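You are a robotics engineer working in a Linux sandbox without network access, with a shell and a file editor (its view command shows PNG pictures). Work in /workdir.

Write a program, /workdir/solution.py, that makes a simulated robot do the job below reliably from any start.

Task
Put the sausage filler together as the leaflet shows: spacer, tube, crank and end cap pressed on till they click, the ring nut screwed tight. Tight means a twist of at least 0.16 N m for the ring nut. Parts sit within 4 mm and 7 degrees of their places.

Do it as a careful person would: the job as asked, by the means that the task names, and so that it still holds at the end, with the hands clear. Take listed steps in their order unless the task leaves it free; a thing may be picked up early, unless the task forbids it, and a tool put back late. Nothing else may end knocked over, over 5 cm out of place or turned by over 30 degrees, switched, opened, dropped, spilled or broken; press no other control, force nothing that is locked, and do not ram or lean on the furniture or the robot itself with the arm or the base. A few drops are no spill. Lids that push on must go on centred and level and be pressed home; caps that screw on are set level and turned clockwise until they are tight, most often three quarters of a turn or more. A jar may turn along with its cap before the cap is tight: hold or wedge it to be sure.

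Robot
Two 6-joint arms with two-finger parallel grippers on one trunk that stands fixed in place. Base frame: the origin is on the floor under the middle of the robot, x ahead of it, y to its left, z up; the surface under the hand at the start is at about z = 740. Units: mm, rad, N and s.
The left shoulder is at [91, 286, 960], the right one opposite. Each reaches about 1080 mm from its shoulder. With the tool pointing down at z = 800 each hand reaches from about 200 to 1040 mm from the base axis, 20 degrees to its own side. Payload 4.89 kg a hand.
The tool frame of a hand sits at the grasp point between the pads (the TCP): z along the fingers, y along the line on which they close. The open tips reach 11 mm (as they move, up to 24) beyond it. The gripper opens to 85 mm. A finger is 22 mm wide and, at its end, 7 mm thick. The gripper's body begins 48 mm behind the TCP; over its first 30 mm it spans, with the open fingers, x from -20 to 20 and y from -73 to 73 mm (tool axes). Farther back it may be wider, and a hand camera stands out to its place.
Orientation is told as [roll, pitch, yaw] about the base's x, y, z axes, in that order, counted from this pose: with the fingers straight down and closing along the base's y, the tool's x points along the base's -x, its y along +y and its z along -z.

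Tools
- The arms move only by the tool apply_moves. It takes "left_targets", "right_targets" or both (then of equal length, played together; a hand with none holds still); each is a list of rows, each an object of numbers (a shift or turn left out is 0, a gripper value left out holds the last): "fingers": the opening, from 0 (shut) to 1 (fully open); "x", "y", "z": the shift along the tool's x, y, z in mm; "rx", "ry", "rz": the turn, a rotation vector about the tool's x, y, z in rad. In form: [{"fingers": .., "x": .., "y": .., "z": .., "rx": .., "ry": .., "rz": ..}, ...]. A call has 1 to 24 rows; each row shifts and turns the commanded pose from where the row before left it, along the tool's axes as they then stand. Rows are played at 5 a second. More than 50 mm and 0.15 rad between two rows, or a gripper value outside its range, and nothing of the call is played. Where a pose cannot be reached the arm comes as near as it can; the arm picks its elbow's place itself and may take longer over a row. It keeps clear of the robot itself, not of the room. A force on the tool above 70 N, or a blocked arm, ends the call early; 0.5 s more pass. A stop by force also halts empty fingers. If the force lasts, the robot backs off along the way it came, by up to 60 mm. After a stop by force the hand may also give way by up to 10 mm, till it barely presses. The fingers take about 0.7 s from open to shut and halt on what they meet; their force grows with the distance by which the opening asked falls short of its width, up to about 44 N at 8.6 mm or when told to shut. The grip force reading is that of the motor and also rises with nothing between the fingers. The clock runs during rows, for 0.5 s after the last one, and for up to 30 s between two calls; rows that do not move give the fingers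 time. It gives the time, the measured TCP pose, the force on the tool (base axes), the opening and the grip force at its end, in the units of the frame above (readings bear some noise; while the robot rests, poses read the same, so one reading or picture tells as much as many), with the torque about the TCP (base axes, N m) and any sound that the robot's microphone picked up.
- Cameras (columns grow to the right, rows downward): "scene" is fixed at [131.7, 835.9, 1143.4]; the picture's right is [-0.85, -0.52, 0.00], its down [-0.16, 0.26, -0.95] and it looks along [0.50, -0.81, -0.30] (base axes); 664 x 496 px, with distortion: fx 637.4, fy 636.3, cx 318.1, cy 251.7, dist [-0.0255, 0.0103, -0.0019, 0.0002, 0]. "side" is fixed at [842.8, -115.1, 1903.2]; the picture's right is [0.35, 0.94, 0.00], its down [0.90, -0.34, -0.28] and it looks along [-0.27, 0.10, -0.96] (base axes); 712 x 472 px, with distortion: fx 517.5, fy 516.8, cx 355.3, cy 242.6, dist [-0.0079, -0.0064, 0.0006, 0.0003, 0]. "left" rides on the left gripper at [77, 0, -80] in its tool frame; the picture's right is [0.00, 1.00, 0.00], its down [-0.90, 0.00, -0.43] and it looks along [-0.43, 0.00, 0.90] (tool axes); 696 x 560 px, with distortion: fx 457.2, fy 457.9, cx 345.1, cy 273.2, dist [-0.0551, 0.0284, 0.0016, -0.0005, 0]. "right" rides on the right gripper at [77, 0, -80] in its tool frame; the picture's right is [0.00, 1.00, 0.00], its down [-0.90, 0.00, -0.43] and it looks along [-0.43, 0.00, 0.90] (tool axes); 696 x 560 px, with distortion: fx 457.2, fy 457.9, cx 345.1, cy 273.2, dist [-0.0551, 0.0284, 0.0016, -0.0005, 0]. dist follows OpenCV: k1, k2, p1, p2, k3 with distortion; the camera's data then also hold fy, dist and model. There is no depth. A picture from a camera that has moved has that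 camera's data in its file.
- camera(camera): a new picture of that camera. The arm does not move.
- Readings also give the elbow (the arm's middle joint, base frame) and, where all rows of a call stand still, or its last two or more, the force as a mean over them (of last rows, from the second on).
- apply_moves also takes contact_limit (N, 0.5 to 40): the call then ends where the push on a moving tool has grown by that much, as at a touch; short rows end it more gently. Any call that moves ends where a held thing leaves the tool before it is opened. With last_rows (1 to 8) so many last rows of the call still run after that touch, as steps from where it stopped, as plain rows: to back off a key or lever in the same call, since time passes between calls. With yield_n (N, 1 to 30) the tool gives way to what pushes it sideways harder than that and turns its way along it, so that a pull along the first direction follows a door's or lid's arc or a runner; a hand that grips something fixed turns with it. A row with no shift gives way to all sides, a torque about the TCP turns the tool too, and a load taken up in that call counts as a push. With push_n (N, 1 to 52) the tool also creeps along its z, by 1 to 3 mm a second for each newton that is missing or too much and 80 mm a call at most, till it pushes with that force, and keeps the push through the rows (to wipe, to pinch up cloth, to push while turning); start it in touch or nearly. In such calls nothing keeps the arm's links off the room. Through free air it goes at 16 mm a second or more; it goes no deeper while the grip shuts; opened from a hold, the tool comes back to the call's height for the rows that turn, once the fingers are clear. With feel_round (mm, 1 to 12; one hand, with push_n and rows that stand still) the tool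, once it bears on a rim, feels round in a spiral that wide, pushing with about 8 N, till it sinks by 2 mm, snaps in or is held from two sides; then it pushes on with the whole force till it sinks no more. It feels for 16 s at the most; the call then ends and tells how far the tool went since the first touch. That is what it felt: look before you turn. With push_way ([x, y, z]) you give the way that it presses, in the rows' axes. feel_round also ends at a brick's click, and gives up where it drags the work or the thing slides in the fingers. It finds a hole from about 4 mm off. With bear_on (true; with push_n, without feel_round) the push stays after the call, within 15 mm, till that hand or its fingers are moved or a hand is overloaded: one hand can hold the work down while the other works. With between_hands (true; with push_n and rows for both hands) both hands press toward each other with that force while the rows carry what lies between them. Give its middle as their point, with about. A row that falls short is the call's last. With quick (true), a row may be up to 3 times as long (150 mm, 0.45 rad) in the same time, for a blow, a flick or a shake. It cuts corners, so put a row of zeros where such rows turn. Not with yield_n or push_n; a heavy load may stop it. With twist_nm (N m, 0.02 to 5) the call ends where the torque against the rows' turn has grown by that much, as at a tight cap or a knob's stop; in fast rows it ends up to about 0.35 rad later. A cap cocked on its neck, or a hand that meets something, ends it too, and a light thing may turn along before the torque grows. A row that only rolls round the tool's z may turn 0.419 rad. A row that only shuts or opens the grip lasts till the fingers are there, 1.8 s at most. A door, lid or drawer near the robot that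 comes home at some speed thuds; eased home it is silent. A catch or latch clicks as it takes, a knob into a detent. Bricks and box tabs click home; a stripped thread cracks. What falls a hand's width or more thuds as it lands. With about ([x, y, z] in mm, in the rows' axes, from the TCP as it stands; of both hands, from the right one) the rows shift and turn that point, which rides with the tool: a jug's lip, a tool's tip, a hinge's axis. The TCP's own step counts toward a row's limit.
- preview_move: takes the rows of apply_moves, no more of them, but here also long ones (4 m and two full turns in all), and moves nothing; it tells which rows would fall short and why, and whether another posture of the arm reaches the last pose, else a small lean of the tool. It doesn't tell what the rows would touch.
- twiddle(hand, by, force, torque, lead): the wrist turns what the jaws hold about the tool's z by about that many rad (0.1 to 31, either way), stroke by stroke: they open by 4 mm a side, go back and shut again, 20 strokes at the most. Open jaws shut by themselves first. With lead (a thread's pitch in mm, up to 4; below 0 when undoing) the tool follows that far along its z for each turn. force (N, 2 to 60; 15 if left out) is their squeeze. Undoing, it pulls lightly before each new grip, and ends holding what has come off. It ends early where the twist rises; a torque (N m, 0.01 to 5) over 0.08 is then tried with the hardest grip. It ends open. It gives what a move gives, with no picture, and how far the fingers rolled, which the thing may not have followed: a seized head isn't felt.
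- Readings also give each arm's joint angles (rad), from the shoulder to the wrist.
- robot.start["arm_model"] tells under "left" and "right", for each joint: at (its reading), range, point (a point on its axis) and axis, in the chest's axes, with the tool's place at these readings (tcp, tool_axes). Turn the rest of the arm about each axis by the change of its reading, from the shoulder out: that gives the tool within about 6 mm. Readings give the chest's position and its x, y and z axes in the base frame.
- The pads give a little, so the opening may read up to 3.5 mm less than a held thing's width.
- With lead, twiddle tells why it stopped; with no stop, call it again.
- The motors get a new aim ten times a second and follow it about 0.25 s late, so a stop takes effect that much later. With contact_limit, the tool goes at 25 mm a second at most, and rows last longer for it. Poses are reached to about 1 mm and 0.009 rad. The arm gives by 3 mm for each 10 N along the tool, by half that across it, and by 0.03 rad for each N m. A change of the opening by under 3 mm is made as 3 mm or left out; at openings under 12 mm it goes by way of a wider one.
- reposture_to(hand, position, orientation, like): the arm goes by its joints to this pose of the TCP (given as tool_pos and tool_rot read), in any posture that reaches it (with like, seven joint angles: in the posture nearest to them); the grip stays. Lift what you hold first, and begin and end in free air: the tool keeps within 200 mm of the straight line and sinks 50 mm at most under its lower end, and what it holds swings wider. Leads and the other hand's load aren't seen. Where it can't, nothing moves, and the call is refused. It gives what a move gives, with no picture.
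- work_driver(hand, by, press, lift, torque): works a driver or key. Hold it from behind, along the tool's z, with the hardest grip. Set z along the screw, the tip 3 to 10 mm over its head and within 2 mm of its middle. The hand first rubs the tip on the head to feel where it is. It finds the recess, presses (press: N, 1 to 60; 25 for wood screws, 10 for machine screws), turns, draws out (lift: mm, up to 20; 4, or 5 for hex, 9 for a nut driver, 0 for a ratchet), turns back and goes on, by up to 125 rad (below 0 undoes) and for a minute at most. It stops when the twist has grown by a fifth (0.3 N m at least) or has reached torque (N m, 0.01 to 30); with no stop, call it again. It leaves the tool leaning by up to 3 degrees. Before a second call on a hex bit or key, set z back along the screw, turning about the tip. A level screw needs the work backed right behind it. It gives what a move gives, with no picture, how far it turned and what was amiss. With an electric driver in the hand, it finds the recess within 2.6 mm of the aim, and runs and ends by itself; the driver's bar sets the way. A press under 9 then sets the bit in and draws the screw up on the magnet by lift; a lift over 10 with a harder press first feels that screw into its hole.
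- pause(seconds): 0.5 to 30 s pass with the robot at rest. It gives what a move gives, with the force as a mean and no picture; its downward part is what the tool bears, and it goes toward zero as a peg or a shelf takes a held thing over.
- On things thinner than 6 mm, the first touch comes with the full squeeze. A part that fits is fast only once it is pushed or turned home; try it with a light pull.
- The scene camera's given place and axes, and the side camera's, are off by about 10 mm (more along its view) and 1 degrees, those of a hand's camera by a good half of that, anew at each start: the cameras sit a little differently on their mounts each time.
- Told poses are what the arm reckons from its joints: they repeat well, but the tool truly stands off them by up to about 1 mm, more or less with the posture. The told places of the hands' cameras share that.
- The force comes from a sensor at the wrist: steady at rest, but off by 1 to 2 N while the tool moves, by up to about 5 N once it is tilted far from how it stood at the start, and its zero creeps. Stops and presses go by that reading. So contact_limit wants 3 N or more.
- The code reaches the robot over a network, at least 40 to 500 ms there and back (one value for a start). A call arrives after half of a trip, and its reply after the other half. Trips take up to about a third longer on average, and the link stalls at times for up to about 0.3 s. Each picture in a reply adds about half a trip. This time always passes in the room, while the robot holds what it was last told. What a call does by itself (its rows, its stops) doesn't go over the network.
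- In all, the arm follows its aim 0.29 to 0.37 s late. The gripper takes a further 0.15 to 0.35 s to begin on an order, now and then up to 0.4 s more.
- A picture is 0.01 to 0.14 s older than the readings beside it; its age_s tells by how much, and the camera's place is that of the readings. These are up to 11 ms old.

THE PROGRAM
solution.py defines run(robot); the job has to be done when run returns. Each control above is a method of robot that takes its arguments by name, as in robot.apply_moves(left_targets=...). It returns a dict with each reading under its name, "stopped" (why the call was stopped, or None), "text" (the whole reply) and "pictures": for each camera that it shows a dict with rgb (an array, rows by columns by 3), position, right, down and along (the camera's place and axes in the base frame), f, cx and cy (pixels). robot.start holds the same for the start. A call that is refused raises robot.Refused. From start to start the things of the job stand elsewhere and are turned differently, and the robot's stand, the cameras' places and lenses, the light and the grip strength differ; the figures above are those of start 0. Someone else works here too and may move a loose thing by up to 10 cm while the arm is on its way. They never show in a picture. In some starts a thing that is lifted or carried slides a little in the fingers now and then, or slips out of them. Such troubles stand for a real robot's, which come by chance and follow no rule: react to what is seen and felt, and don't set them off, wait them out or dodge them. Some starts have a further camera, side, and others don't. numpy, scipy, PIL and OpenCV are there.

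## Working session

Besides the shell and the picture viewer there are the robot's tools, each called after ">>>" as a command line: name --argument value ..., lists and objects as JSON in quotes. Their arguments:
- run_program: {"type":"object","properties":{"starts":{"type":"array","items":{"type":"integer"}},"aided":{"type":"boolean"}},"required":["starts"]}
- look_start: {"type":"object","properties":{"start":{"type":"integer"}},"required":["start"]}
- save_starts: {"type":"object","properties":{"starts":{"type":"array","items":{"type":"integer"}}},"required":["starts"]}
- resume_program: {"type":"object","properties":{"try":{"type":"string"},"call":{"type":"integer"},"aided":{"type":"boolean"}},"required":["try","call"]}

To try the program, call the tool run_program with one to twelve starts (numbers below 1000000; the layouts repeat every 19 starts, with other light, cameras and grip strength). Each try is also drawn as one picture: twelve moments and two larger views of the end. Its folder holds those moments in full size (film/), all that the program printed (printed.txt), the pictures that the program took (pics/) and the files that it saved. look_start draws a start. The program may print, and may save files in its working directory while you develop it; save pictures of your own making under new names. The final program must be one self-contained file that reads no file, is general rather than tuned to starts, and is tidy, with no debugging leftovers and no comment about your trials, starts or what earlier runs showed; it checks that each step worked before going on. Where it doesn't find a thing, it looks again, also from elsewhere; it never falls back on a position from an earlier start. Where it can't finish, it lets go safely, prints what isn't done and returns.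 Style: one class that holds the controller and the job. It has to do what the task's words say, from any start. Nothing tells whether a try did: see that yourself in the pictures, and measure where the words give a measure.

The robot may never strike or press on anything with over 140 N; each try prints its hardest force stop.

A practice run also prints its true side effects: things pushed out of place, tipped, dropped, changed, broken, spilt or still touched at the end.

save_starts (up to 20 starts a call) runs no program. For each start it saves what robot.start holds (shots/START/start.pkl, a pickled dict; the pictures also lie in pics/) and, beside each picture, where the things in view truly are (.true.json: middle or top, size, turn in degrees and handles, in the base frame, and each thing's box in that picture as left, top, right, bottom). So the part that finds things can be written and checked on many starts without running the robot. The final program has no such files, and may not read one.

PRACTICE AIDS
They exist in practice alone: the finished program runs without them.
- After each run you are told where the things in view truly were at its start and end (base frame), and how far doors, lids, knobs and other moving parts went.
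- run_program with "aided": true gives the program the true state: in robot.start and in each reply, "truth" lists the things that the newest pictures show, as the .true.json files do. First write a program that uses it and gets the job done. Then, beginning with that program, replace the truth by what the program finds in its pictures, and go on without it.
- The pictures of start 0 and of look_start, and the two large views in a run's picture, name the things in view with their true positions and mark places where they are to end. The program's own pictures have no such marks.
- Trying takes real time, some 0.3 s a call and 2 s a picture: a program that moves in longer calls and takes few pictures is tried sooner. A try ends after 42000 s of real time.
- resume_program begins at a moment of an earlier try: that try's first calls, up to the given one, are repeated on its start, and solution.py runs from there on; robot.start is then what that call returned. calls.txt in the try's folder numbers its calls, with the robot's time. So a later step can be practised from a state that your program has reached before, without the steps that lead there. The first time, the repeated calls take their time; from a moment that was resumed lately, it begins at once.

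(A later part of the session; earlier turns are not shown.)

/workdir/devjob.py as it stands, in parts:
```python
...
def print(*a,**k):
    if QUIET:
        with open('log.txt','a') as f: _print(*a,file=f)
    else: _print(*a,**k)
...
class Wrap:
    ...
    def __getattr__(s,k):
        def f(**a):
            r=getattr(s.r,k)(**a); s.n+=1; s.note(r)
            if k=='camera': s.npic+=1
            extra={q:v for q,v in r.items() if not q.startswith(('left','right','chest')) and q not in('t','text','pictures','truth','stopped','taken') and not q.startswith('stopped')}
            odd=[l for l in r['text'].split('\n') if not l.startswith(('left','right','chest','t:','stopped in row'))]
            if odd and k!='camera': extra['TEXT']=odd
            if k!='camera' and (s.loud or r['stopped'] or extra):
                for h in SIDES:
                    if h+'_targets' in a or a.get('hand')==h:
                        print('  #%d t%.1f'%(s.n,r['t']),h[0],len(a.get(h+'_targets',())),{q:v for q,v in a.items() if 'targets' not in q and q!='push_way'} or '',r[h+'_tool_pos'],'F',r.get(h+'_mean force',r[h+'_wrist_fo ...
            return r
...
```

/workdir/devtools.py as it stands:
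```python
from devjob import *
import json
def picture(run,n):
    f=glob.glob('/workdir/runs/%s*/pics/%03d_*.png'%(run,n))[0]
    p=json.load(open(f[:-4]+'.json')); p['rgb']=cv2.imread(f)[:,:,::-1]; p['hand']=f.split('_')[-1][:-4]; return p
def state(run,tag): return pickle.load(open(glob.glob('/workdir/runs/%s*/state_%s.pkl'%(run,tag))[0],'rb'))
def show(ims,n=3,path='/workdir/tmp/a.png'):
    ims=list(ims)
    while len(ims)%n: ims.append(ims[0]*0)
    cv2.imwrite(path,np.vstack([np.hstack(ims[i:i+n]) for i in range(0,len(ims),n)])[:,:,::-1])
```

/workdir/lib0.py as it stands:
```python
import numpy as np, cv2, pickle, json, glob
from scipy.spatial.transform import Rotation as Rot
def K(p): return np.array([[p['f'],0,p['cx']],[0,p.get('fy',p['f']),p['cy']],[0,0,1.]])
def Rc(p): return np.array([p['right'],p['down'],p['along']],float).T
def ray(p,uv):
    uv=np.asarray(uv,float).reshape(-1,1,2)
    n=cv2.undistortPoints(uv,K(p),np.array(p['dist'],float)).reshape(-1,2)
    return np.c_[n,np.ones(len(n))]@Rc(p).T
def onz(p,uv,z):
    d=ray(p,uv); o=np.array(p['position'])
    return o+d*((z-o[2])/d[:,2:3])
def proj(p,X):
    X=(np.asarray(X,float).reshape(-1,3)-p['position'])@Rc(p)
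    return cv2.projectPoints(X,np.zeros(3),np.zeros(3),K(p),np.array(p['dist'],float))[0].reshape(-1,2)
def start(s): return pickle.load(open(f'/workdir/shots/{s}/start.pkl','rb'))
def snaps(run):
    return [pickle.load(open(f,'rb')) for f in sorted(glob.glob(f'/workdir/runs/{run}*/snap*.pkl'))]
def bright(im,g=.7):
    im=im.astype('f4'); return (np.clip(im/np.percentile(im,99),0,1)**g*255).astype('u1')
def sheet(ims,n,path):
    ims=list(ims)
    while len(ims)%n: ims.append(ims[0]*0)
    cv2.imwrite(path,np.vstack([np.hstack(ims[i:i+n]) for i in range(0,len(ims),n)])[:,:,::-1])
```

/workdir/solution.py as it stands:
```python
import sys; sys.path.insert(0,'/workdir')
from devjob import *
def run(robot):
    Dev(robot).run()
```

>>> run_program --starts '[38,46]' --aided true

```text
start 38: the program ran to its end; ended at 870 s after 418 calls; force stops 0; side effects: none; picture: runs/038_start38/film.png
truly, at the start (base frame, mm): filler stand middle [590.0, 46.0, 790.0], turned 91.0 degrees; filler barrel middle [745.0, -235.0, 807.0], turned -86.0 degrees; lock pin middle [549.0, 225.0, 763.0], turned -89.0 degrees; feed auger middle [745.0, 280.0, 767.0], turned 1.0 degrees; thrust collar middle [644.0, -367.0, 749.0], turned -90.0 degrees; feed hopper middle [653.0, -490.0, 764.0], turned -87.0 degrees; meat pusher middle [554.0, -220.0, 789.0], turned -106.0 degrees; star spacer middle [680.0, 475.0, 748.0], turned -104.0 degrees; sausage tube middle [638.0, 261.0, 761.0], turned -138.0 degrees; ring nut middle [553.0, 385.0, 759.0], turned 109.0 degrees; hand crank middle [640.0, -211.0, 756.0], turned 166.0 degrees; end cap middle [527.0, -381.0, 753.0], turned 144.0 degrees; orange tray middle [658.0, -295.0, 755.0], turned -87.0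 degrees; green tray middle [641.0, 287.0, 754.0], turned -89.0 degrees
truly, at the end (base frame, mm): filler stand middle [659.0, 0.0, 790.0], turned -90.0 degrees; filler barrel middle [659.0, -3.0, 875.0], turned 91.0 degrees; lock pin middle [652.0, 0.0, 823.0], turned -90.0 degrees; feed auger middle [659.0, -16.0, 867.0], turned -1.0 degrees; thrust collar middle [659.0, -53.0, 866.0], turned 0.0 degrees; feed hopper middle [653.0, -490.0, 764.0], turned -87.0 degrees; meat pusher middle [554.0, -220.0, 789.0], turned -106.0 degrees; star spacer middle [659.0, 43.0, 868.0], turned 0.0 degrees; sausage tube middle [660.0, 81.0, 868.0], turned 180.0 degrees; ring nut middle [659.0, 44.0, 868.0], turned 0.0 degrees; hand crank middle [637.0, -228.0, 756.0], turned 171.0 degrees; end cap middle [527.0, -381.0, 753.0], turned 144.0 degrees; green tray middle [641.0, 287.0, 754.0], turned -89.0 degrees; orange tray middle [658.0, -296.0, 755.0], turned -87.0 degrees
Trouble: the tube is not where it was.
Trouble: the crank has slipped out of the fingers.
Trouble: the crank has slipped out of the fingers.
Trouble: the crank has slipped out of the fingers.
Trouble: the fingers did not get round the crank.
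Not done: crank, end cap, hopper, pusher.

start 46: the program ran to its end; ended at 1037 s after 429 calls; force stops 1, the hardest at 70 N; side effects: none; picture: runs/038_start46/film.png
truly, at the start (base frame, mm): filler stand middle [673.0, -73.0, 790.0], turned -164.0 degrees; filler barrel middle [797.0, -324.0, 807.0], turned -87.0 degrees; lock pin middle [605.0, 164.0, 763.0], turned -93.0 degrees; feed auger middle [805.0, 206.0, 767.0], turned -3.0 degrees; thrust collar middle [572.0, -363.0, 749.0], turned -102.0 degrees; feed hopper middle [796.0, -463.0, 768.0], turned -162.0 degrees; meat pusher middle [686.0, -462.0, 789.0], turned 125.0 degrees; star spacer middle [687.0, 289.0, 752.0], turned -37.0 degrees; sausage tube middle [703.0, 155.0, 782.0], turned -93.0 degrees; ring nut middle [575.0, 291.0, 759.0], turned -175.0 degrees; hand crank middle [683.0, -359.0, 774.0], turned -89.0 degrees; end cap middle [647.0, -562.0, 749.0], turned 48.0 degrees; orange tray middle [708.0, -382.0, 755.0], turned -89.0 degrees; green tray middle [701.0, 220.0, 754.0], turned -93.0 degrees; sausage filler leaflet middle [1002.0, -181.0, 873.0], turned -90.0 degrees
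truly, at the end (base frame, mm): filler stand middle [660.0, -30.0, 790.0], turned -90.0 degrees; filler barrel middle [661.0, -34.0, 875.0], turned -89.0 degrees; lock pin middle [652.0, -30.0, 823.0], turned -89.0 degrees; feed auger middle [661.0, -47.0, 867.0], turned 1.0 degrees; thrust collar middle [661.0, -84.0, 866.0], turned 1.0 degrees; feed hopper middle [661.0, -38.0, 944.0], turned -152.0 degrees; meat pusher middle [660.0, -38.0, 943.0], turned 176.0 degrees; star spacer middle [660.0, 12.0, 868.0], turned -179.0 degrees; sausage tube middle [660.0, 50.0, 868.0], turned 0.0 degrees; ring nut middle [660.0, 13.0, 868.0], turned 1.0 degrees; hand crank middle [663.0, -120.0, 832.0], turned -1.0 degrees; end cap middle [662.0, -111.0, 867.0], turned -179.0 degrees; orange tray middle [708.0, -382.0, 755.0], turned -89.0 degrees; green tray middle [700.0, 220.0, 754.0], turned -93.0 degrees
The filler is put together.
```

View /workdir/runs/038_start46/film.png

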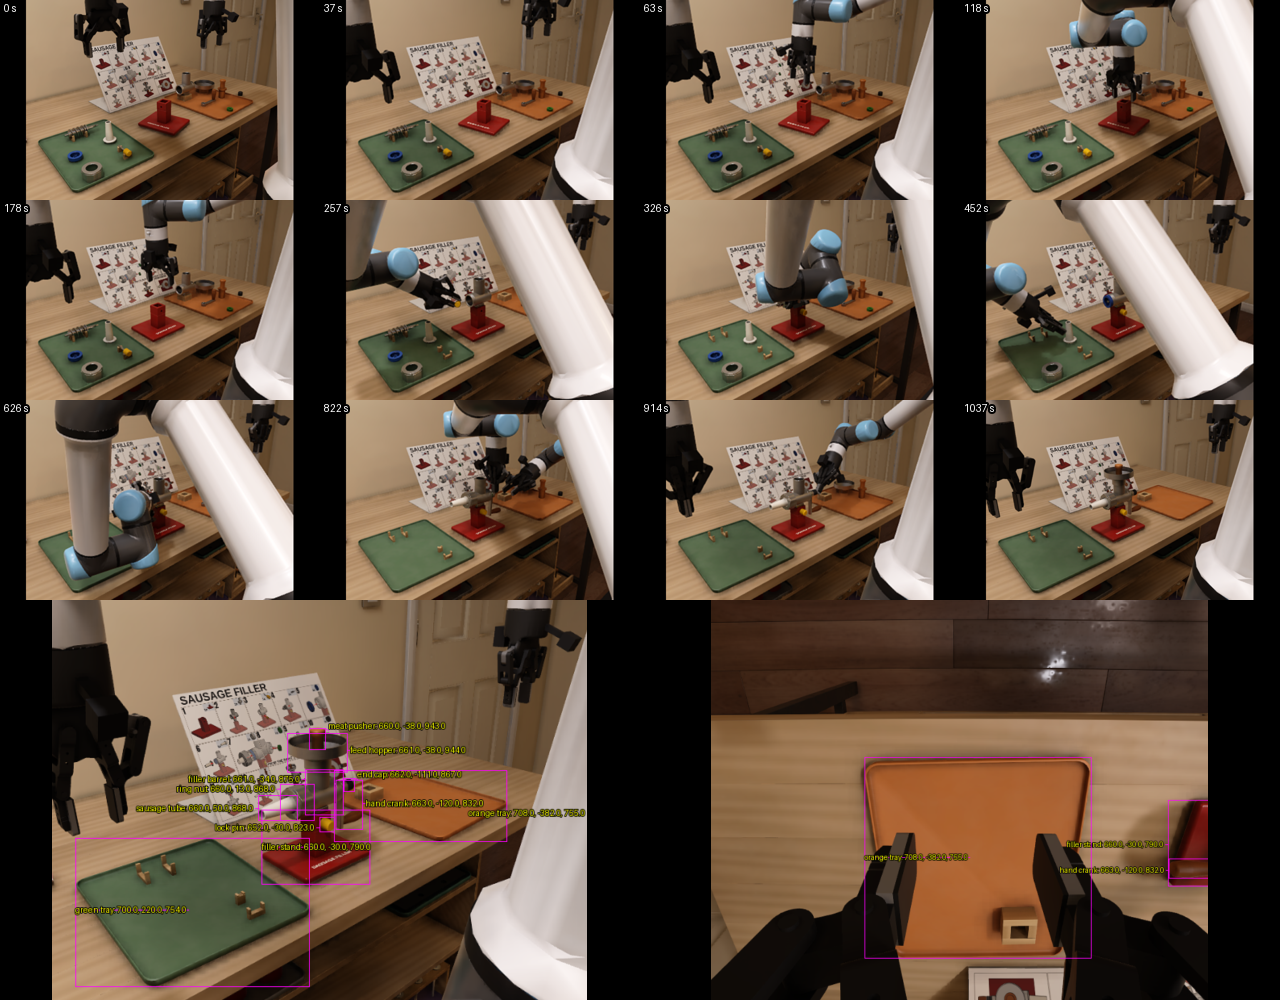

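```bash
cd /workdir; grep -v "^  fit" runs/038_start46/log.txt | grep -v -e "found" -e "truth" -e FIND | cut -c1-230
```

```text
#0 t0 SURVEY left
#11 t18 SURVEY right
#22 t37 CALIBRATE right
#34 t63 CALIBRATE left
== saved take_stock call 47 t 95.5
#47 t96 SET_STAND
#47 t96 TAKE left stand
  width 40.0
#55 t125 SET_DOWN left
  #58 t133.5 l 11 {'contact_limit': 4} [660.2, -30.3, 822.6] F [-1.1, 0.9, -23.6] T [-0.12, -0.11, 0.0] w 40.0 stopped in row 9 (left hand): CONTACT 
#58 t134 RELEASE left
#60 t137 CALIBRATE left
#72 t158 CALIBRATE right
== saved set_stand call 85 t 189.9
#85 t190 PUT_ON barrel
#85 t190 FETCH barrel
#85 t190 TAKE right barrel
  width 40.0
#93 t211 OFFER barrel
#99 t224 SLIDE barrel
  #100 t228.5 r 19 {'contact_limit': 6} [660.5, -41.9, 926.6] F [-1.8, 1.4, -4.0] T [0.02, -0.21, -0.11] w 40.0 stopped in row 19 (right hand): CONTACT 
  gap 1.6
#100 t228 RELEASE right
== saved barrel call 102 t 232.0
#102 t232 PUT_ON lock pin
#103 t236 FETCH lock pin
#103 t236 TAKE left lock pin
  width 20.0
#111 t253 OFFER lock pin
#117 t266 SLIDE lock pin
  gap 19.0
#118 t270 RELEASE left
#120 t273 SHOVE lock pin
#120 t273 TOUCH left lock pin 19.025150797111564
  #125 t284.0 l 17 {'contact_limit': 6} [598.5, -26.5, 837.6] F [-0.1, 0.4, -1.7] T [-0.16, -0.15, 0.1] w 0.0 stopped in row 14 (left hand): CONTACT 
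  went 18.1
  gap 1.0
== saved lock pin call 126 t 285.5
#126 t286 PUT_ON auger
#126 t286 FETCH auger
#126 t286 TAKE left auger
  width 34.0
#134 t304 OFFER auger
#140 t316 SLIDE auger
  gap 50.8
#142 t326 RELEASE left
#144 t330 SHOVE auger
#144 t330 TOUCH left auger 50.839437737302674
  #150 t345.4 l 9 {'contact_limit': 6} [649.2, 25.1, 880.4] F [-0.8, 1.5, -2.4] T [-0.07, -0.29, 0.12] w 0.0 stopped in row 8 (left hand): CONTACT 
  went 52.0
  gap -1.2
== saved auger call 151 t 346.8
#151 t347 PUT_ON spacer
#151 t347 FETCH spacer
#151 t347 TAKE left spacer
  width 44.4
#160 t368 OFFER spacer
#167 t386 SLIDE spacer
  #168 t388.7 l 10 {'contact_limit': 6} [655.8, 34.8, 873.2] F [0.3, 3.2, -4.5] T [-0.54, -0.28, -0.06] w 44.4 stopped in row 10 (left hand): CONTACT 
  gap 1.7
#168 t389 RELEASE left
#170 t392 SHOVE spacer
#170 t392 TOUCH left spacer 1.6813933553253104
  #175 t401.0 l 8 {'contact_limit': 6} [654.8, 45.4, 873.9] F [1.0, 3.6, -3.9] T [-0.46, -0.22, -0.03] w 30.0 stopped in row 7 (left hand): CONTACT 
  went 0.5
  gap 1.2
#175 t401 SQUEEZE spacer
#175 t401 TOUCH right barrel 0
  #180 t412.4 r 7 {'contact_limit': 6} [660.5, -102.3, 877.9] F [-2.9, 1.3, -1.5] T [0.0, -0.32, -0.31] w 22.0 stopped in row 7 (right hand): CONTACT 
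  went 1.6
  #184 t421.4 l 6  [655.7, 44.4, 874.0] F [-5.1, 31.15, -0.54] T [-0.36, -0.2, -0.16] w 30.8  {'heard': 'snap', 'TEXT': ['heard: snap']}
  #184 t421.4 r 6  [660.2, -102.3, 877.5] F [-5.15, -25.85, 0.9] T [-0.22, -0.32, -0.27] w 22.4  {'heard': 'snap', 'TEXT': ['heard: snap']}
== saved spacer call 190 t 433.4
#190 t433 PUT_ON tube
#191 t438 FETCH tube
#191 t438 TAKE left tube
  width 26.0
#199 t459 OFFER tube
#206 t477 SLIDE tube
  #207 t479.6 l 10 {'contact_limit': 6} [653.6, 52.6, 874.4] F [1.4, 3.9, -4.8] T [-0.65, -0.24, -0.17] w 26.0 stopped in row 9 (left hand): CONTACT 
  gap 2.0
#207 t480 SQUEEZE tube
#207 t480 TOUCH right barrel 0
  #212 t490.4 r 7 {'contact_limit': 6} [659.6, -102.1, 877.1] F [-2.7, 1.1, -1.2] T [-0.01, -0.3, -0.29] w 22.0 stopped in row 7 (right hand): CONTACT 
  went 1.2
  #215 t497.1 l 6  [654.6, 52.3, 874.7] F [-4.26, 24.01, -2.14] T [-0.39, -0.15, -0.27] w 26.0  {'heard': 'snap', 'TEXT': ['heard: snap']}
  #215 t497.1 r 6  [660.1, -102.1, 877.1] F [-4.32, -17.96, 1.96] T [-0.16, -0.3, -0.3] w 22.4  {'heard': 'snap', 'TEXT': ['heard: snap']}
#219 t505 RELEASE left
== saved tube call 221 t 508.8
#221 t509 PUT_ON ring nut
#222 t513 FETCH ring nut
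#222 t513 TAKE left ring nut
  width 58.8
#230 t533 OFFER ring nut
#236 t547 SLIDE ring nut
  #238 t556.6 l 24 {'contact_limit': 6} [657.9, 48.0, 873.7] F [0.3, 0.8, -2.8] T [-0.47, -0.03, -0.01] w 58.8 stopped in row 15 (left hand): CONTACT 
  #240 t559.6 l 15 {'contact_limit': 6} [658.0, 48.4, 873.6] F [0.5, 1.7, -2.6] T [-0.51, 0.04, -0.09] w 58.8 stopped in row 3 (left hand): CONTACT 
  #242 t564.7 l 16 {'contact_limit': 6} [657.8, 29.5, 874.8] F [0.8, 3.0, -3.4] T [-0.35, 0.04, -0.19] w 58.8 stopped in row 14 (left hand): CONTACT 
  gap 4.7
#242 t565 SCREW
  #279 t679.2 l 10 {'twist_nm': 0.5} [655.7, 23.2, 871.8] F [1.1, 1.3, -4.4] T [-0.32, -0.04, -0.06] w 58.0 stopped in row 5 (left hand): the torque grew by the amount asked 
#286 t696 RELEASE left
== saved ring nut call 288 t 699.8
#288 t700 PUT_ON thrust collar
#289 t704 FETCH thrust collar
#289 t704 TAKE right thrust collar
  width 25.2
#297 t721 OFFER thrust collar
#303 t734 SLIDE thrust collar
  #304 t739.4 r 23 {'contact_limit': 6} [662.4, -104.3, 875.1] F [-3.4, 0.1, -2.4] T [0.1, -0.36, -0.35] w 25.2 stopped in row 23 (right hand): CONTACT 
  gap -0.2
#304 t739 RELEASE right
== saved thrust collar call 306 t 742.7
#306 t743 PUT_ON crank
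#306 t743 FETCH crank
#306 t743 TAKE right crank
  width 22.0
#314 t760 OFFER crank
#320 t773 SLIDE crank
  #321 t777.9 r 17 {'contact_limit': 6} [656.9, -115.3, 876.3] F [-2.8, -0.2, -1.7] T [-0.03, -0.35, -0.43] w 22.0 stopped in row 17 (right hand): CONTACT 
  gap 0.1
#321 t778 RELEASE right
#323 t781 PRESS_CRANK
  #328 t798.6 l 14 {'contact_limit': 5} [660.7, -112.8, 886.1] F [0.4, -1.4, 0.2] T [0.04, 0.06, 0.02] w 12.8 stopped in row 14 (left hand): CONTACT 
  #331 t804.5 l 7 {'contact_limit': 5} [661.5, -117.8, 886.0] F [-0.3, 2.0, -0.2] T [-0.02, -0.06, 0.03] w 6.0 stopped in row 7 (left hand): CONTACT 
  #336 t815.2 l 12 {'contact_limit': 6} [661.4, -118.5, 890.7] F [0.1, 0.0, 1.9] T [0.03, 0.03, 0.02] w 0.0 stopped in row 12 (left hand): CONTACT 
  #341 t831.4 r 23 {'contact_limit': 5} [660.4, -132.6, 855.4] F [-4.9, 3.7, -2.4] T [0.11, -0.28, -0.66] w 17.2 stopped in row 21 (right hand): CONTACT 
  #344 t838.1 r 6  [661.2, -129.6, 856.0] F [-5.86, -16.77, -0.11] T [0.24, -0.32, -0.78] w 18.4  {'heard': 'snap', 'TEXT': ['heard: snap']}
  #348 t846.2 r 7  [661.4, -159.4, 855.9] F [-4.8, 3.6, -3.9] T [0.31, -0.25, -0.64] w 17.2 stopped in row 3 (right hand): the held thing left the tool 
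== saved crank call 355 t 860.7
#355 t861 PUT_ON end cap
#356 t866 FETCH end cap
#356 t866 TAKE right end cap
  width 22.0
#364 t884 OFFER end cap
#370 t899 SLIDE end cap
  #371 t901.7 r 10 {'contact_limit': 6} [663.2, -132.2, 875.5] F [-3.6, 0.1, -2.8] T [-0.03, -0.37, -0.37] w 22.0 stopped in row 10 (right hand): CONTACT 
  gap -0.2
#371 t902 RELEASE right
#373 t905 SHOVE end cap
#373 t905 TOUCH right end cap -0.18168142013990973
  #378 t914.0 r 7 {'contact_limit': 6} [664.0, -146.3, 876.6] F [-2.7, -0.2, -2.0] T [0.04, -0.28, -0.24] w 0.0 stopped in row 7 (right hand): CONTACT 
  went 0.7
  gap -0.9
#378 t914 SQUEEZE end cap
#378 t914 TOUCH left ring nut 0
  #383 t926.1 l 8 {'contact_limit': 6} [656.5, 51.2, 873.9] F [1.6, 1.9, -3.5] T [-0.51, -0.18, -0.11] w 36.8 stopped in row 7 (left hand): CONTACT 
  went 1.4
  #386 t932.9 l 6  [656.9, 50.5, 873.9] F [-1.49, 21.06, -2.55] T [-0.4, -0.18, -0.17] w 37.6  {'heard': 'pop, snap', 'TEXT': ['heard: pop, snap']}
  #386 t932.9 r 6  [663.9, -144.7, 876.0] F [-4.92, -16.14, 0.96] T [-0.12, -0.26, -0.15] w 0.0  {'heard': 'pop, snap', 'TEXT': ['heard: pop, snap']}
  #390 t942.4 l 6  [656.6, 51.5, 873.3] F [1.74, 5.19, -3.88] T [-0.48, -0.22, 0.02] w 36.8 stopped in row 6 (right hand): the force on the tool passed its limit at 70 N (the readings are from after the stop) {'stops so far': '1, 
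  #390 t942.4 r 6  [662.9, -145.7, 876.9] F [-3.17, 1.37, -1.37] T [-0.07, -0.3, -0.24] w 0.0 stopped in row 6 (right hand): the force on the tool passed its limit at 70 N (the readings are from after the stop) {'stops so far': '1
  #391 t943.8 l 2  [656.2, 76.6, 873.8] F [1.4, 0.9, -3.2] T [-0.43, -0.18, -0.04] w 36.8  {'stops so far': '1, the hardest at 70 N', 'TEXT': ['stops so far: 1, the hardest at 70 N']}
  #392 t945.3 r 2  [663.5, -170.8, 877.1] F [-2.5, 2.2, -2.3] T [0.01, -0.21, -0.2] w 0.0  {'stops so far': '1, the hardest at 70 N', 'TEXT': ['stops so far: 1, the hardest at 70 N']}
== saved end cap call 392 t 945.3
#392 t945 PUT_ON hopper
  #393 t950.3 l 18  [499.9, 399.6, 1022.2] F [0.8, -0.1, 0.2] T [0.0, 0.11, 0.0] w 36.8  {'stops so far': '1, the hardest at 70 N', 'TEXT': ['stops so far: 1, the hardest at 70 N']}
#393 t950 FETCH hopper
#393 t950 TAKE right hopper
  #394 t957.0 r 22  [752.2, -501.4, 827.4] F [-3.5, 1.6, -0.2] T [-0.16, -0.38, -0.35] w 85.2  {'stops so far': '1, the hardest at 70 N', 'TEXT': ['stops so far: 1, the hardest at 70 N']}
  #396 t960.9 r 9  [752.9, -487.9, 853.2] F [-0.1, -0.8, -0.4] T [0.11, -0.01, -0.01] w 85.2  {'stops so far': '1, the hardest at 70 N', 'TEXT': ['stops so far: 1, the hardest at 70 N']}
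  #398 t964.4 r 4  [753.0, -487.9, 843.5] F [0.04, 0.0, -0.17] T [-0.01, 0.03, 0.01] w 23.6  {'stops so far': '1, the hardest at 70 N', 'TEXT': ['stops so far: 1, the hardest at 70 N']}
  #399 t967.2 r 9 {'contact_limit': 7} [752.7, -488.2, 803.7] F [-0.4, -0.4, 0.0] T [0.06, -0.06, 0.01] w 23.6  {'stops so far': '1, the hardest at 70 N', 'TEXT': ['stops so far: 1, the hardest at 70 N']}
  #400 t969.3 r 1  [752.7, -488.1, 803.8] F [-0.52, 0.0, 0.27] T [0.01, -0.12, 0.02] w 2.8  {'stops so far': '1, the hardest at 70 N', 'TEXT': ['stops so far: 1, the hardest at 70 N']}
  #401 t971.1 r 4  [753.3, -487.7, 849.0] F [-0.5, -0.3, -1.2] T [0.02, -0.03, -0.01] w 2.8  {'stops so far': '1, the hardest at 70 N', 'TEXT': ['stops so far: 1, the hardest at 70 N']}
  width 2.8
#401 t971 OFFER hopper
  #402 t975.2 r 12  [624.7, -84.5, 997.1] F [-2.9, 1.4, -2.1] T [-0.14, -0.33, -0.34] w 2.8  {'stops so far': '1, the hardest at 70 N', 'TEXT': ['stops so far: 1, the hardest at 70 N']}
  #404 t978.8 r 9  [660.4, -38.9, 1020.3] F [-0.5, -0.1, -1.6] T [-0.02, -0.03, 0.0] w 2.8  {'stops so far': '1, the hardest at 70 N', 'TEXT': ['stops so far: 1, the hardest at 70 N']}
  #406 t982.2 r 4  [623.1, -70.0, 1017.0] F [0.0, -0.5, -0.8] T [0.05, 0.06, 0.0] w 2.8  {'stops so far': '1, the hardest at 70 N', 'TEXT': ['stops so far: 1, the hardest at 70 N']}
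  #407 t984.0 r 4  [623.1, -70.1, 1002.2] F [-0.18, 0.09, -1.38] T [-0.03, -0.01, 0.01] w 2.8  {'stops so far': '1, the hardest at 70 N', 'TEXT': ['stops so far: 1, the hardest at 70 N']}
#407 t984 SLIDE hopper
  #408 t988.0 r 14 {'contact_limit': 6} [623.6, -70.6, 979.5] F [0.0, -0.5, -0.3] T [0.01, 0.01, 0.0] w 2.8 stopped in row 14 (right hand): CONTACT {'stops so far': '1, the hardest at 70 N', 'TEXT': ['stops so far: 1, the hardest 
  gap 0.5
#408 t988 RELEASE right
  #409 t989.8 r 1  [623.6, -70.6, 979.5] F [-0.31, -0.39, -0.29] T [0.05, -0.02, 0.01] w 24.0  {'stops so far': '1, the hardest at 70 N', 'TEXT': ['stops so far: 1, the hardest at 70 N']}
  #410 t991.5 r 3  [622.7, -71.4, 1024.6] F [-0.2, -0.5, -0.3] T [0.06, -0.02, -0.02] w 24.0  {'stops so far': '1, the hardest at 70 N', 'TEXT': ['stops so far: 1, the hardest at 70 N']}
== saved hopper call 410 t 991.5
#410 t992 PUT_ON pusher
#410 t992 FETCH pusher
#410 t992 TAKE right pusher
  #411 t995.4 r 13  [669.1, -517.1, 848.6] F [-3.0, 1.8, -0.7] T [-0.14, -0.35, -0.34] w 85.2  {'stops so far': '1, the hardest at 70 N', 'TEXT': ['stops so far: 1, the hardest at 70 N']}
  #413 t999.2 r 9  [686.0, -461.8, 891.2] F [-0.6, -0.9, -0.1] T [0.13, -0.1, -0.02] w 85.2  {'stops so far': '1, the hardest at 70 N', 'TEXT': ['stops so far: 1, the hardest at 70 N']}
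  #415 t1001.8 r 4  [686.5, -460.9, 881.0] F [-0.13, -0.17, -0.45] T [-0.04, -0.01, 0.01] w 48.0  {'stops so far': '1, the hardest at 70 N', 'TEXT': ['stops so far: 1, the hardest at 70 N']}
  #416 t1004.7 r 9 {'contact_limit': 7} [687.2, -461.0, 841.4] F [-0.3, -0.5, -0.7] T [0.05, -0.04, 0.02] w 48.0  {'stops so far': '1, the hardest at 70 N', 'TEXT': ['stops so far: 1, the hardest at 70 N']}
  #417 t1007.1 r 1  [687.2, -461.0, 841.6] F [-0.29, -0.4, -0.09] T [0.12, -0.03, 0.01] w 27.6  {'stops so far': '1, the hardest at 70 N', 'TEXT': ['stops so far: 1, the hardest at 70 N']}
  #418 t1009.0 r 4  [686.9, -460.9, 886.0] F [0.3, -0.5, -1.1] T [0.07, 0.05, -0.01] w 27.6  {'stops so far': '1, the hardest at 70 N', 'TEXT': ['stops so far: 1, the hardest at 70 N']}
  width 27.6
#418 t1009 OFFER pusher
  #419 t1013.2 r 14  [692.8, -161.2, 1034.1] F [-2.8, 2.4, -2.2] T [-0.11, -0.25, -0.13] w 27.6  {'stops so far': '1, the hardest at 70 N', 'TEXT': ['stops so far: 1, the hardest at 70 N']}
  #421 t1016.8 r 9  [624.0, -52.6, 1087.3] F [-0.7, -1.0, 0.3] T [0.13, -0.11, -0.01] w 27.6  {'stops so far': '1, the hardest at 70 N', 'TEXT': ['stops so far: 1, the hardest at 70 N']}
  #423 t1020.0 r 4  [658.9, -36.9, 1057.9] F [-0.3, -0.2, -0.4] T [0.02, -0.04, 0.01] w 27.6  {'stops so far': '1, the hardest at 70 N', 'TEXT': ['stops so far: 1, the hardest at 70 N']}
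  #424 t1022.0 r 5  [659.3, -37.6, 1043.3] F [-0.79, -0.13, -0.33] T [0.03, -0.15, 0.0] w 27.6  {'stops so far': '1, the hardest at 70 N', 'TEXT': ['stops so far: 1, the hardest at 70 N']}
#424 t1022 SLIDE pusher
  #425 t1027.9 r 24 {'contact_limit': 6} [659.9, -37.2, 997.3] F [-0.5, -1.1, -0.2] T [0.13, -0.07, 0.02] w 27.6  {'stops so far': '1, the hardest at 70 N', 'TEXT': ['stops so far: 1, the hardest at 70 N']}
  #426 t1029.6 r 3 {'contact_limit': 6} [660.2, -37.1, 995.5] F [0.5, -0.1, 1.1] T [0.01, 0.04, 0.01] w 27.6 stopped in row 3 (right hand): CONTACT {'stops so far': '1, the hardest at 70 N', 'TEXT': ['stops so far: 1, the hardest 
  gap 0.7
#426 t1030 RELEASE right
  #427 t1031.5 r 1  [660.2, -37.1, 995.5] F [0.07, -0.14, 0.34] T [0.05, 0.0, 0.01] w 48.8  {'stops so far': '1, the hardest at 70 N', 'TEXT': ['stops so far: 1, the hardest at 70 N']}
  #428 t1033.1 r 3  [659.8, -37.1, 1040.1] F [-0.6, -0.7, 0.1] T [0.11, -0.09, 0.0] w 48.8  {'stops so far': '1, the hardest at 70 N', 'TEXT': ['stops so far: 1, the hardest at 70 N']}
== saved pusher call 428 t 1033.1
  #429 t1036.5 r 11  [497.7, -399.2, 1021.0] F [-0.3, 0.1, -1.0] T [0.0, -0.04, -0.01] w 48.8  {'stops so far': '1, the hardest at 70 N', 'TEXT': ['stops so far: 1, the hardest at 70 N']}
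!! The filler is put together.
```

```bash
cd /workdir && sed -i "s/and not q.startswith('stopped')}/and not q.startswith(('stopped','stops so'))}/; s/('left','right','chest','t:','stopped in row')/('left','right','chest','t:','stopped in row','stops so','heard')/" devjob.py && ./py - <<'E'
from devtools import *
for tag in ('crank','end_cap','pusher'):
    d=state('038_start46',tag)
    print(tag,{n:d['truth'][n]['centre'] for n in('barrel','auger','thrust collar','crank','end cap')})
print(d['truth']['crank'])
E
sed -n 380,394p runs/038_start46/calls.txt | cut -c1-250; grep -n "PUT_ON tube" -A 22 runs/038_start38/log.txt | cut -c1-200;  grep -n "PUT_ON crank" -A 200 runs/038_start38/log.txt | cut -c1-200 | head -60
```

```text
crank {'barrel': [661.0, -35.0, 875.0], 'auger': [661.0, -49.0, 867.0], 'thrust collar': [661.0, -85.0, 866.0], 'crank': [662.0, -120.0, 831.0], 'end cap': [647.0, -562.0, 749.0]}
end_cap {'barrel': [661.0, -35.0, 875.0], 'auger': [661.0, -47.0, 867.0], 'thrust collar': [661.0, -84.0, 866.0], 'crank': [663.0, -120.0, 832.0], 'end cap': [662.0, -112.0, 867.0]}
pusher {'barrel': [661.0, -34.0, 875.0], 'auger': [661.0, -47.0, 867.0], 'thrust collar': [661.0, -84.0, 866.0], 'crank': [663.0, -120.0, 832.0], 'end cap': [662.0, -111.0, 867.0]}
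{'name': 'hand crank', 'centre': [663.0, -120.0, 832.0], 'size': [96.0, 24.0, 60.0], 'yaw': -1.0, 'tilt': 90, 'foot_top_z': [783.0, 880.0]}
380 920.6 s apply_moves
381 921.9 s apply_moves
382 923.7 s apply_moves
383 926.1 s apply_moves
384 928.4 s apply_moves
385 930.6 s apply_moves
386 932.9 s apply_moves
387 935.1 s apply_moves
388 937.4 s apply_moves
389 939.6 s apply_moves
390 942.4 s apply_moves
391 943.8 s apply_moves
392 945.3 s apply_moves
393 950.3 s apply_moves
394 957.0 s apply_moves
243:#208 t407 PUT_ON tube
244-#209 t411 FETCH tube
245-#209 t411 TAKE left tube
246-  fit111 tube share 0.38 d [ 5.68 -7.5   0.02] [-0.09  0.49 -2.33] mid [645.13 254.51 760.9 ] swell -0.000 0.1s
247-!! Trouble: the tube is not where it was.
248-#211 t418 FIND tube
249-#211 t418 SURVEY left
250-  fit112 tube share 0.80 d [0.03 0.59 0.7 ] [-0.44  0.96 -1.31] mid [646.99 250.59 761.58] swell 0.001 0.2s
251-  found tube [646.99 250.59 760.88] z [-0.83 -0.52 -0.19]
252-  truth tube [647.0, 250.0, 761.0] yaw -67.0 tilt 101 [722.0, 799.0]
253:#221 t432 PUT_ON tube
254-#221 t432 FETCH tube
255-#221 t432 TAKE left tube
256-  fit113 tube share 0.81 d [ 0.51  0.28 -0.27] [-0.01  0.03 -0.05] mid [647.5  250.87 760.61] swell -0.001 0.1s
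257-  fit114 tube share 0.79 d [-0.04 -0.14 -0.49] [ 0.13 -0.21  0.03] mid [647.46 250.73 760.38] swell 0.004 0.2s
258-  width 25.9
259-#229 t448 OFFER tube
260-  fit115 tube share 0.80 d [ 1.08  0.18 -0.12] [-0.   -0.29 -0.14] mid [619.31  64.28 916.99] swell 0.002 0.1s
261-  fit116 filler share 0.72 d [-1.11 -0.03  0.71] [0.12 0.33 0.04] mid [659.74   0.83 874.03] swell 0.001 0.2s
262-#235 t461 SLIDE tube
263-  #236 t462.9 l 10 {'contact_limit': 6} [652.0, 75.7, 879.8] F [0.2, -0.1, 1.1] T [-0.01, 0.12, 0.01] w 25.9 stopped in row 6 (left hand): CONTACT 
264-  #238 t466.1 l 7 {'contact_limit': 6} [651.7, 70.3, 880.3] F [0.1, 1.3, 1.4] T [-0.02, 0.11, -0.02] w 25.9 stopped in row 7 (left hand): CONTACT 
265-  gap 1.7
266-#238 t466 SQUEEZE tube
267-#238 t466 TOUCH right barrel 0
268-  #243 t475.9 r 7 {'contact_limit': 6} [652.3, -72.5, 877.5] F [1.0, -1.6, 0.0] T [-0.08, 0.09, 0.1] w 22.1 stopped in row 7 (right hand): CONTACT 
269-  went 0.6
270-  #248 t486.0 l 6  [651.3, 68.9, 881.0] F [-2.08, 31.99, 2.6] T [0.33, 0.15, 0.25] w 25.9  {'heard': 'snap', 'TEXT': ['heard: snap']}
271-  #248 t486.0 r 6  [652.8, -72.0, 877.6] F [-3.85, -33.84, 3.39] T [-0.31, 0.12, 0.11] w 22.3  {'heard': 'snap', 'TEXT': ['heard: snap']}
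272-#253 t495 RELEASE left
273-== saved tube call 255 t 497.9
274-#255 t498 PUT_ON ring nut
275-#256 t502 FETCH ring nut
306:#343 t717 PUT_ON crank
307-#343 t717 FETCH crank
308-#343 t717 LAY_ANEW crank
309-#343 t717 TAKE right crank
310-  fit125 crank share 0.71 d [ 2.43  0.1  -0.7 ] [ 0.5  -1.62  0.13] mid [ 641.64 -212.75  757.37] swell -0.001 0.1s
311-  fit126 crank share 0.67 d [-1.3   0.01 -2.06] [-0.09 -2.47 -0.27] mid [ 640.34 -212.74  756.  ] swell -0.001 0.2s
312-  #352 t738.7 r 4  [602.1, -191.1, 806.9] F [0.1, 0.7, -0.4] T [-0.1, -0.02, -0.08] w 0.0 stopped in row 3 (right hand): the held thing left the tool 
313-!! Trouble: the crank has slipped out of the fingers.
314-#352 t739 FIND crank
315-#352 t739 SURVEY right
316-  fit127 crank share 0.47 d [ 4.51  1.11 -0.29] [-2.78 -2.52 -4.89] mid [618.97 -31.39 753.77] swell -0.001 0.2s
317-  fit128 crank share 0.71 d [-0.4   0.62 -1.97] [-0.01 -3.13  0.59] mid [ 641.56 -219.38  756.1 ] swell -0.001 0.3s
318-  fit129 crank share 0.61 d [1.16 2.23 2.63] [0.95 2.71 0.85] mid [640.61 -60.27 756.7 ] swell -0.000 0.1s
319-  fit130 crank share 0.57 d [-1.3   4.12  2.11] [-0.64  0.51 -1.21] mid [638.15 -58.38 756.18] swell -0.001 0.2s
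320-  fit131 crank share 0.53 d [1.25 3.04 0.53] [ 1.7  -0.33  2.76] mid [665.71 -56.96 754.6 ] swell 0.000 0.3s
321-  found crank [ 641.56 -219.38  758.06] z [0.25 0.97 0.07]
322-  truth crank [642.0, -218.0, 756.0] yaw 165.0 tilt 86 [739.0, 772.0]
323:#362 t753 PUT_ON crank
324-#362 t753 FETCH crank
325-#362 t753 LAY_ANEW crank
326-#362 t753 TAKE right crank
327-  fit132 crank share 0.68 d [ 1.3  -0.06 -1.2 ] [-0.62 -2.74 -0.34] mid [ 642.86 -219.43  756.87] swell -0.002 0.1s
328-  fit133 crank share 0.71 d [-1.08  0.04 -2.67] [-0.85 -3.06  0.  ] mid [ 641.78 -219.39  755.4 ] swell -0.001 0.2s
329-  #370 t775.1 r 4  [603.6, -197.0, 811.1] F [-0.3, 0.3, -0.5] T [-0.06, -0.07, -0.05] w 0.0 stopped in row 3 (right hand): the held thing left the tool 
330-!! Trouble: the crank has slipped out of the fingers.
331-#370 t775 FIND crank
332-#370 t775 SURVEY right
333-  fit134 crank share 0.74 d [ 1.41 -0.87 -2.57] [-1.56 -3.29 -0.07] mid [ 640.87 -223.37  755.5 ] swell -0.001 0.3s
334-  fit135 crank share 0.52 d [-2.41 -0.16  1.75] [-1.45 -0.63 -0.47] mid [637.04 -62.66 755.81] swell -0.001 0.3s
335-  fit136 crank share 0.48 d [-0.5  -0.06  2.71] [ 0.78 -0.74  0.08] mid [656.46 -62.56 756.77] swell -0.000 0.2s
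336-  fit137 crank share 0.55 d [-1.6   1.24  2.39] [ 1.72 -0.92  0.37] mid [640.35 -61.26 756.46] swell -0.001 0.2s
337-  fit138 crank share 0.50 d [-0.77  3.82  0.86] [ 5.59 -0.92  0.42] mid [663.69 -58.68 754.92] swell -0.000 0.2s
338-  found crank [ 640.87 -223.37  758.06] z [0.26 0.96 0.07]
339-  truth crank [644.0, -222.0, 756.0] yaw 164.0 tilt 86 [739.0, 772.0]
340:#380 t790 PUT_ON crank
341-#380 t790 FETCH crank
342-#380 t790 LAY_ANEW crank
343-#380 t790 TAKE right crank
344-  fit139 crank share 0.66 d [ 3.48 -0.22 -0.91] [-0.27 -1.59 -0.06] mid [ 644.35 -223.6   757.15] swell -0.001 0.1s
345-  fit140 crank share 0.72 d [-1.36  0.14 -2.57] [-1.43 -2.61 -0.13] mid [ 642.98 -223.46  755.49] swell -0.001 0.2s
346-  #388 t811.9 r 4  [605.4, -200.3, 807.4] F [-0.3, 0.1, 0.0] T [-0.01, -0.07, -0.03] w 0.0 stopped in row 3 (right hand): the held thing left the tool 
347-!! Trouble: the crank has slipped out of the fingers.
348-#388 t812 FIND crank
349-#388 t812 SURVEY right
350-  fit141 crank share 0.53 d [-1.87  0.2   1.26] [-1.07  0.15  0.06] mid [637.59 -62.3  755.32] swell -0.000 0.2s
351-  fit142 crank share 0.72 d [-0.19  0.08 -3.08] [-1.42 -2.66 -3.48] mid [ 641.77 -232.42  754.99] swell -0.001 0.2s
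352-  fit143 crank share 0.53 d [-1.65  0.89  1.14] [2.07 0.67 0.15] mid [640.31 -61.61 755.2 ] swell 0.000 0.2s
353-  fit144 crank share 0.50 d [-0.72 -1.    1.48] [-1.69  1.23  3.06] mid [663.74 -63.5  755.54] swell -0.000 0.2s
354-  fit145 crank share 0.49 d [-1.45  0.65  0.59] [ 0.5  -1.83 -0.43] mid [655.5  -61.85 754.65] swell -0.000 0.2s
355-  found crank [ 641.77 -232.42  758.06] z [0.32 0.94 0.07]
356-  truth crank [644.0, -232.0, 756.0] yaw 161.0 tilt 86 [739.0, 772.0]
357:#398 t827 PUT_ON crank
358-#398 t827 FETCH crank
359-#398 t827 LAY_ANEW crank
360-#398 t827 TAKE right crank
361-  fit146 crank share 0.65 d [ 3.35 -1.09 -1.31] [-0.75 -1.69  0.21] mid [ 645.12 -233.5   756.76] swell -0.001 0.1s
362-  fit147 crank share 0.72 d [-1.72  0.67 -2.78] [-1.08 -2.95 -0.32] mid [ 643.39 -232.83  755.29] swell -0.001 0.1s
363-  #405 t846.7 r 1  [623.8, -210.9, 783.7] F [-0.01, 1.57, 4.57] T [-0.01, -0.08, 0.11] w 0.0 stopped in row 1 (right hand): the held thing left the tool 
364-!! Trouble: the fingers did not get round the crank.
365-== saved crank call 407 t 849.7
```

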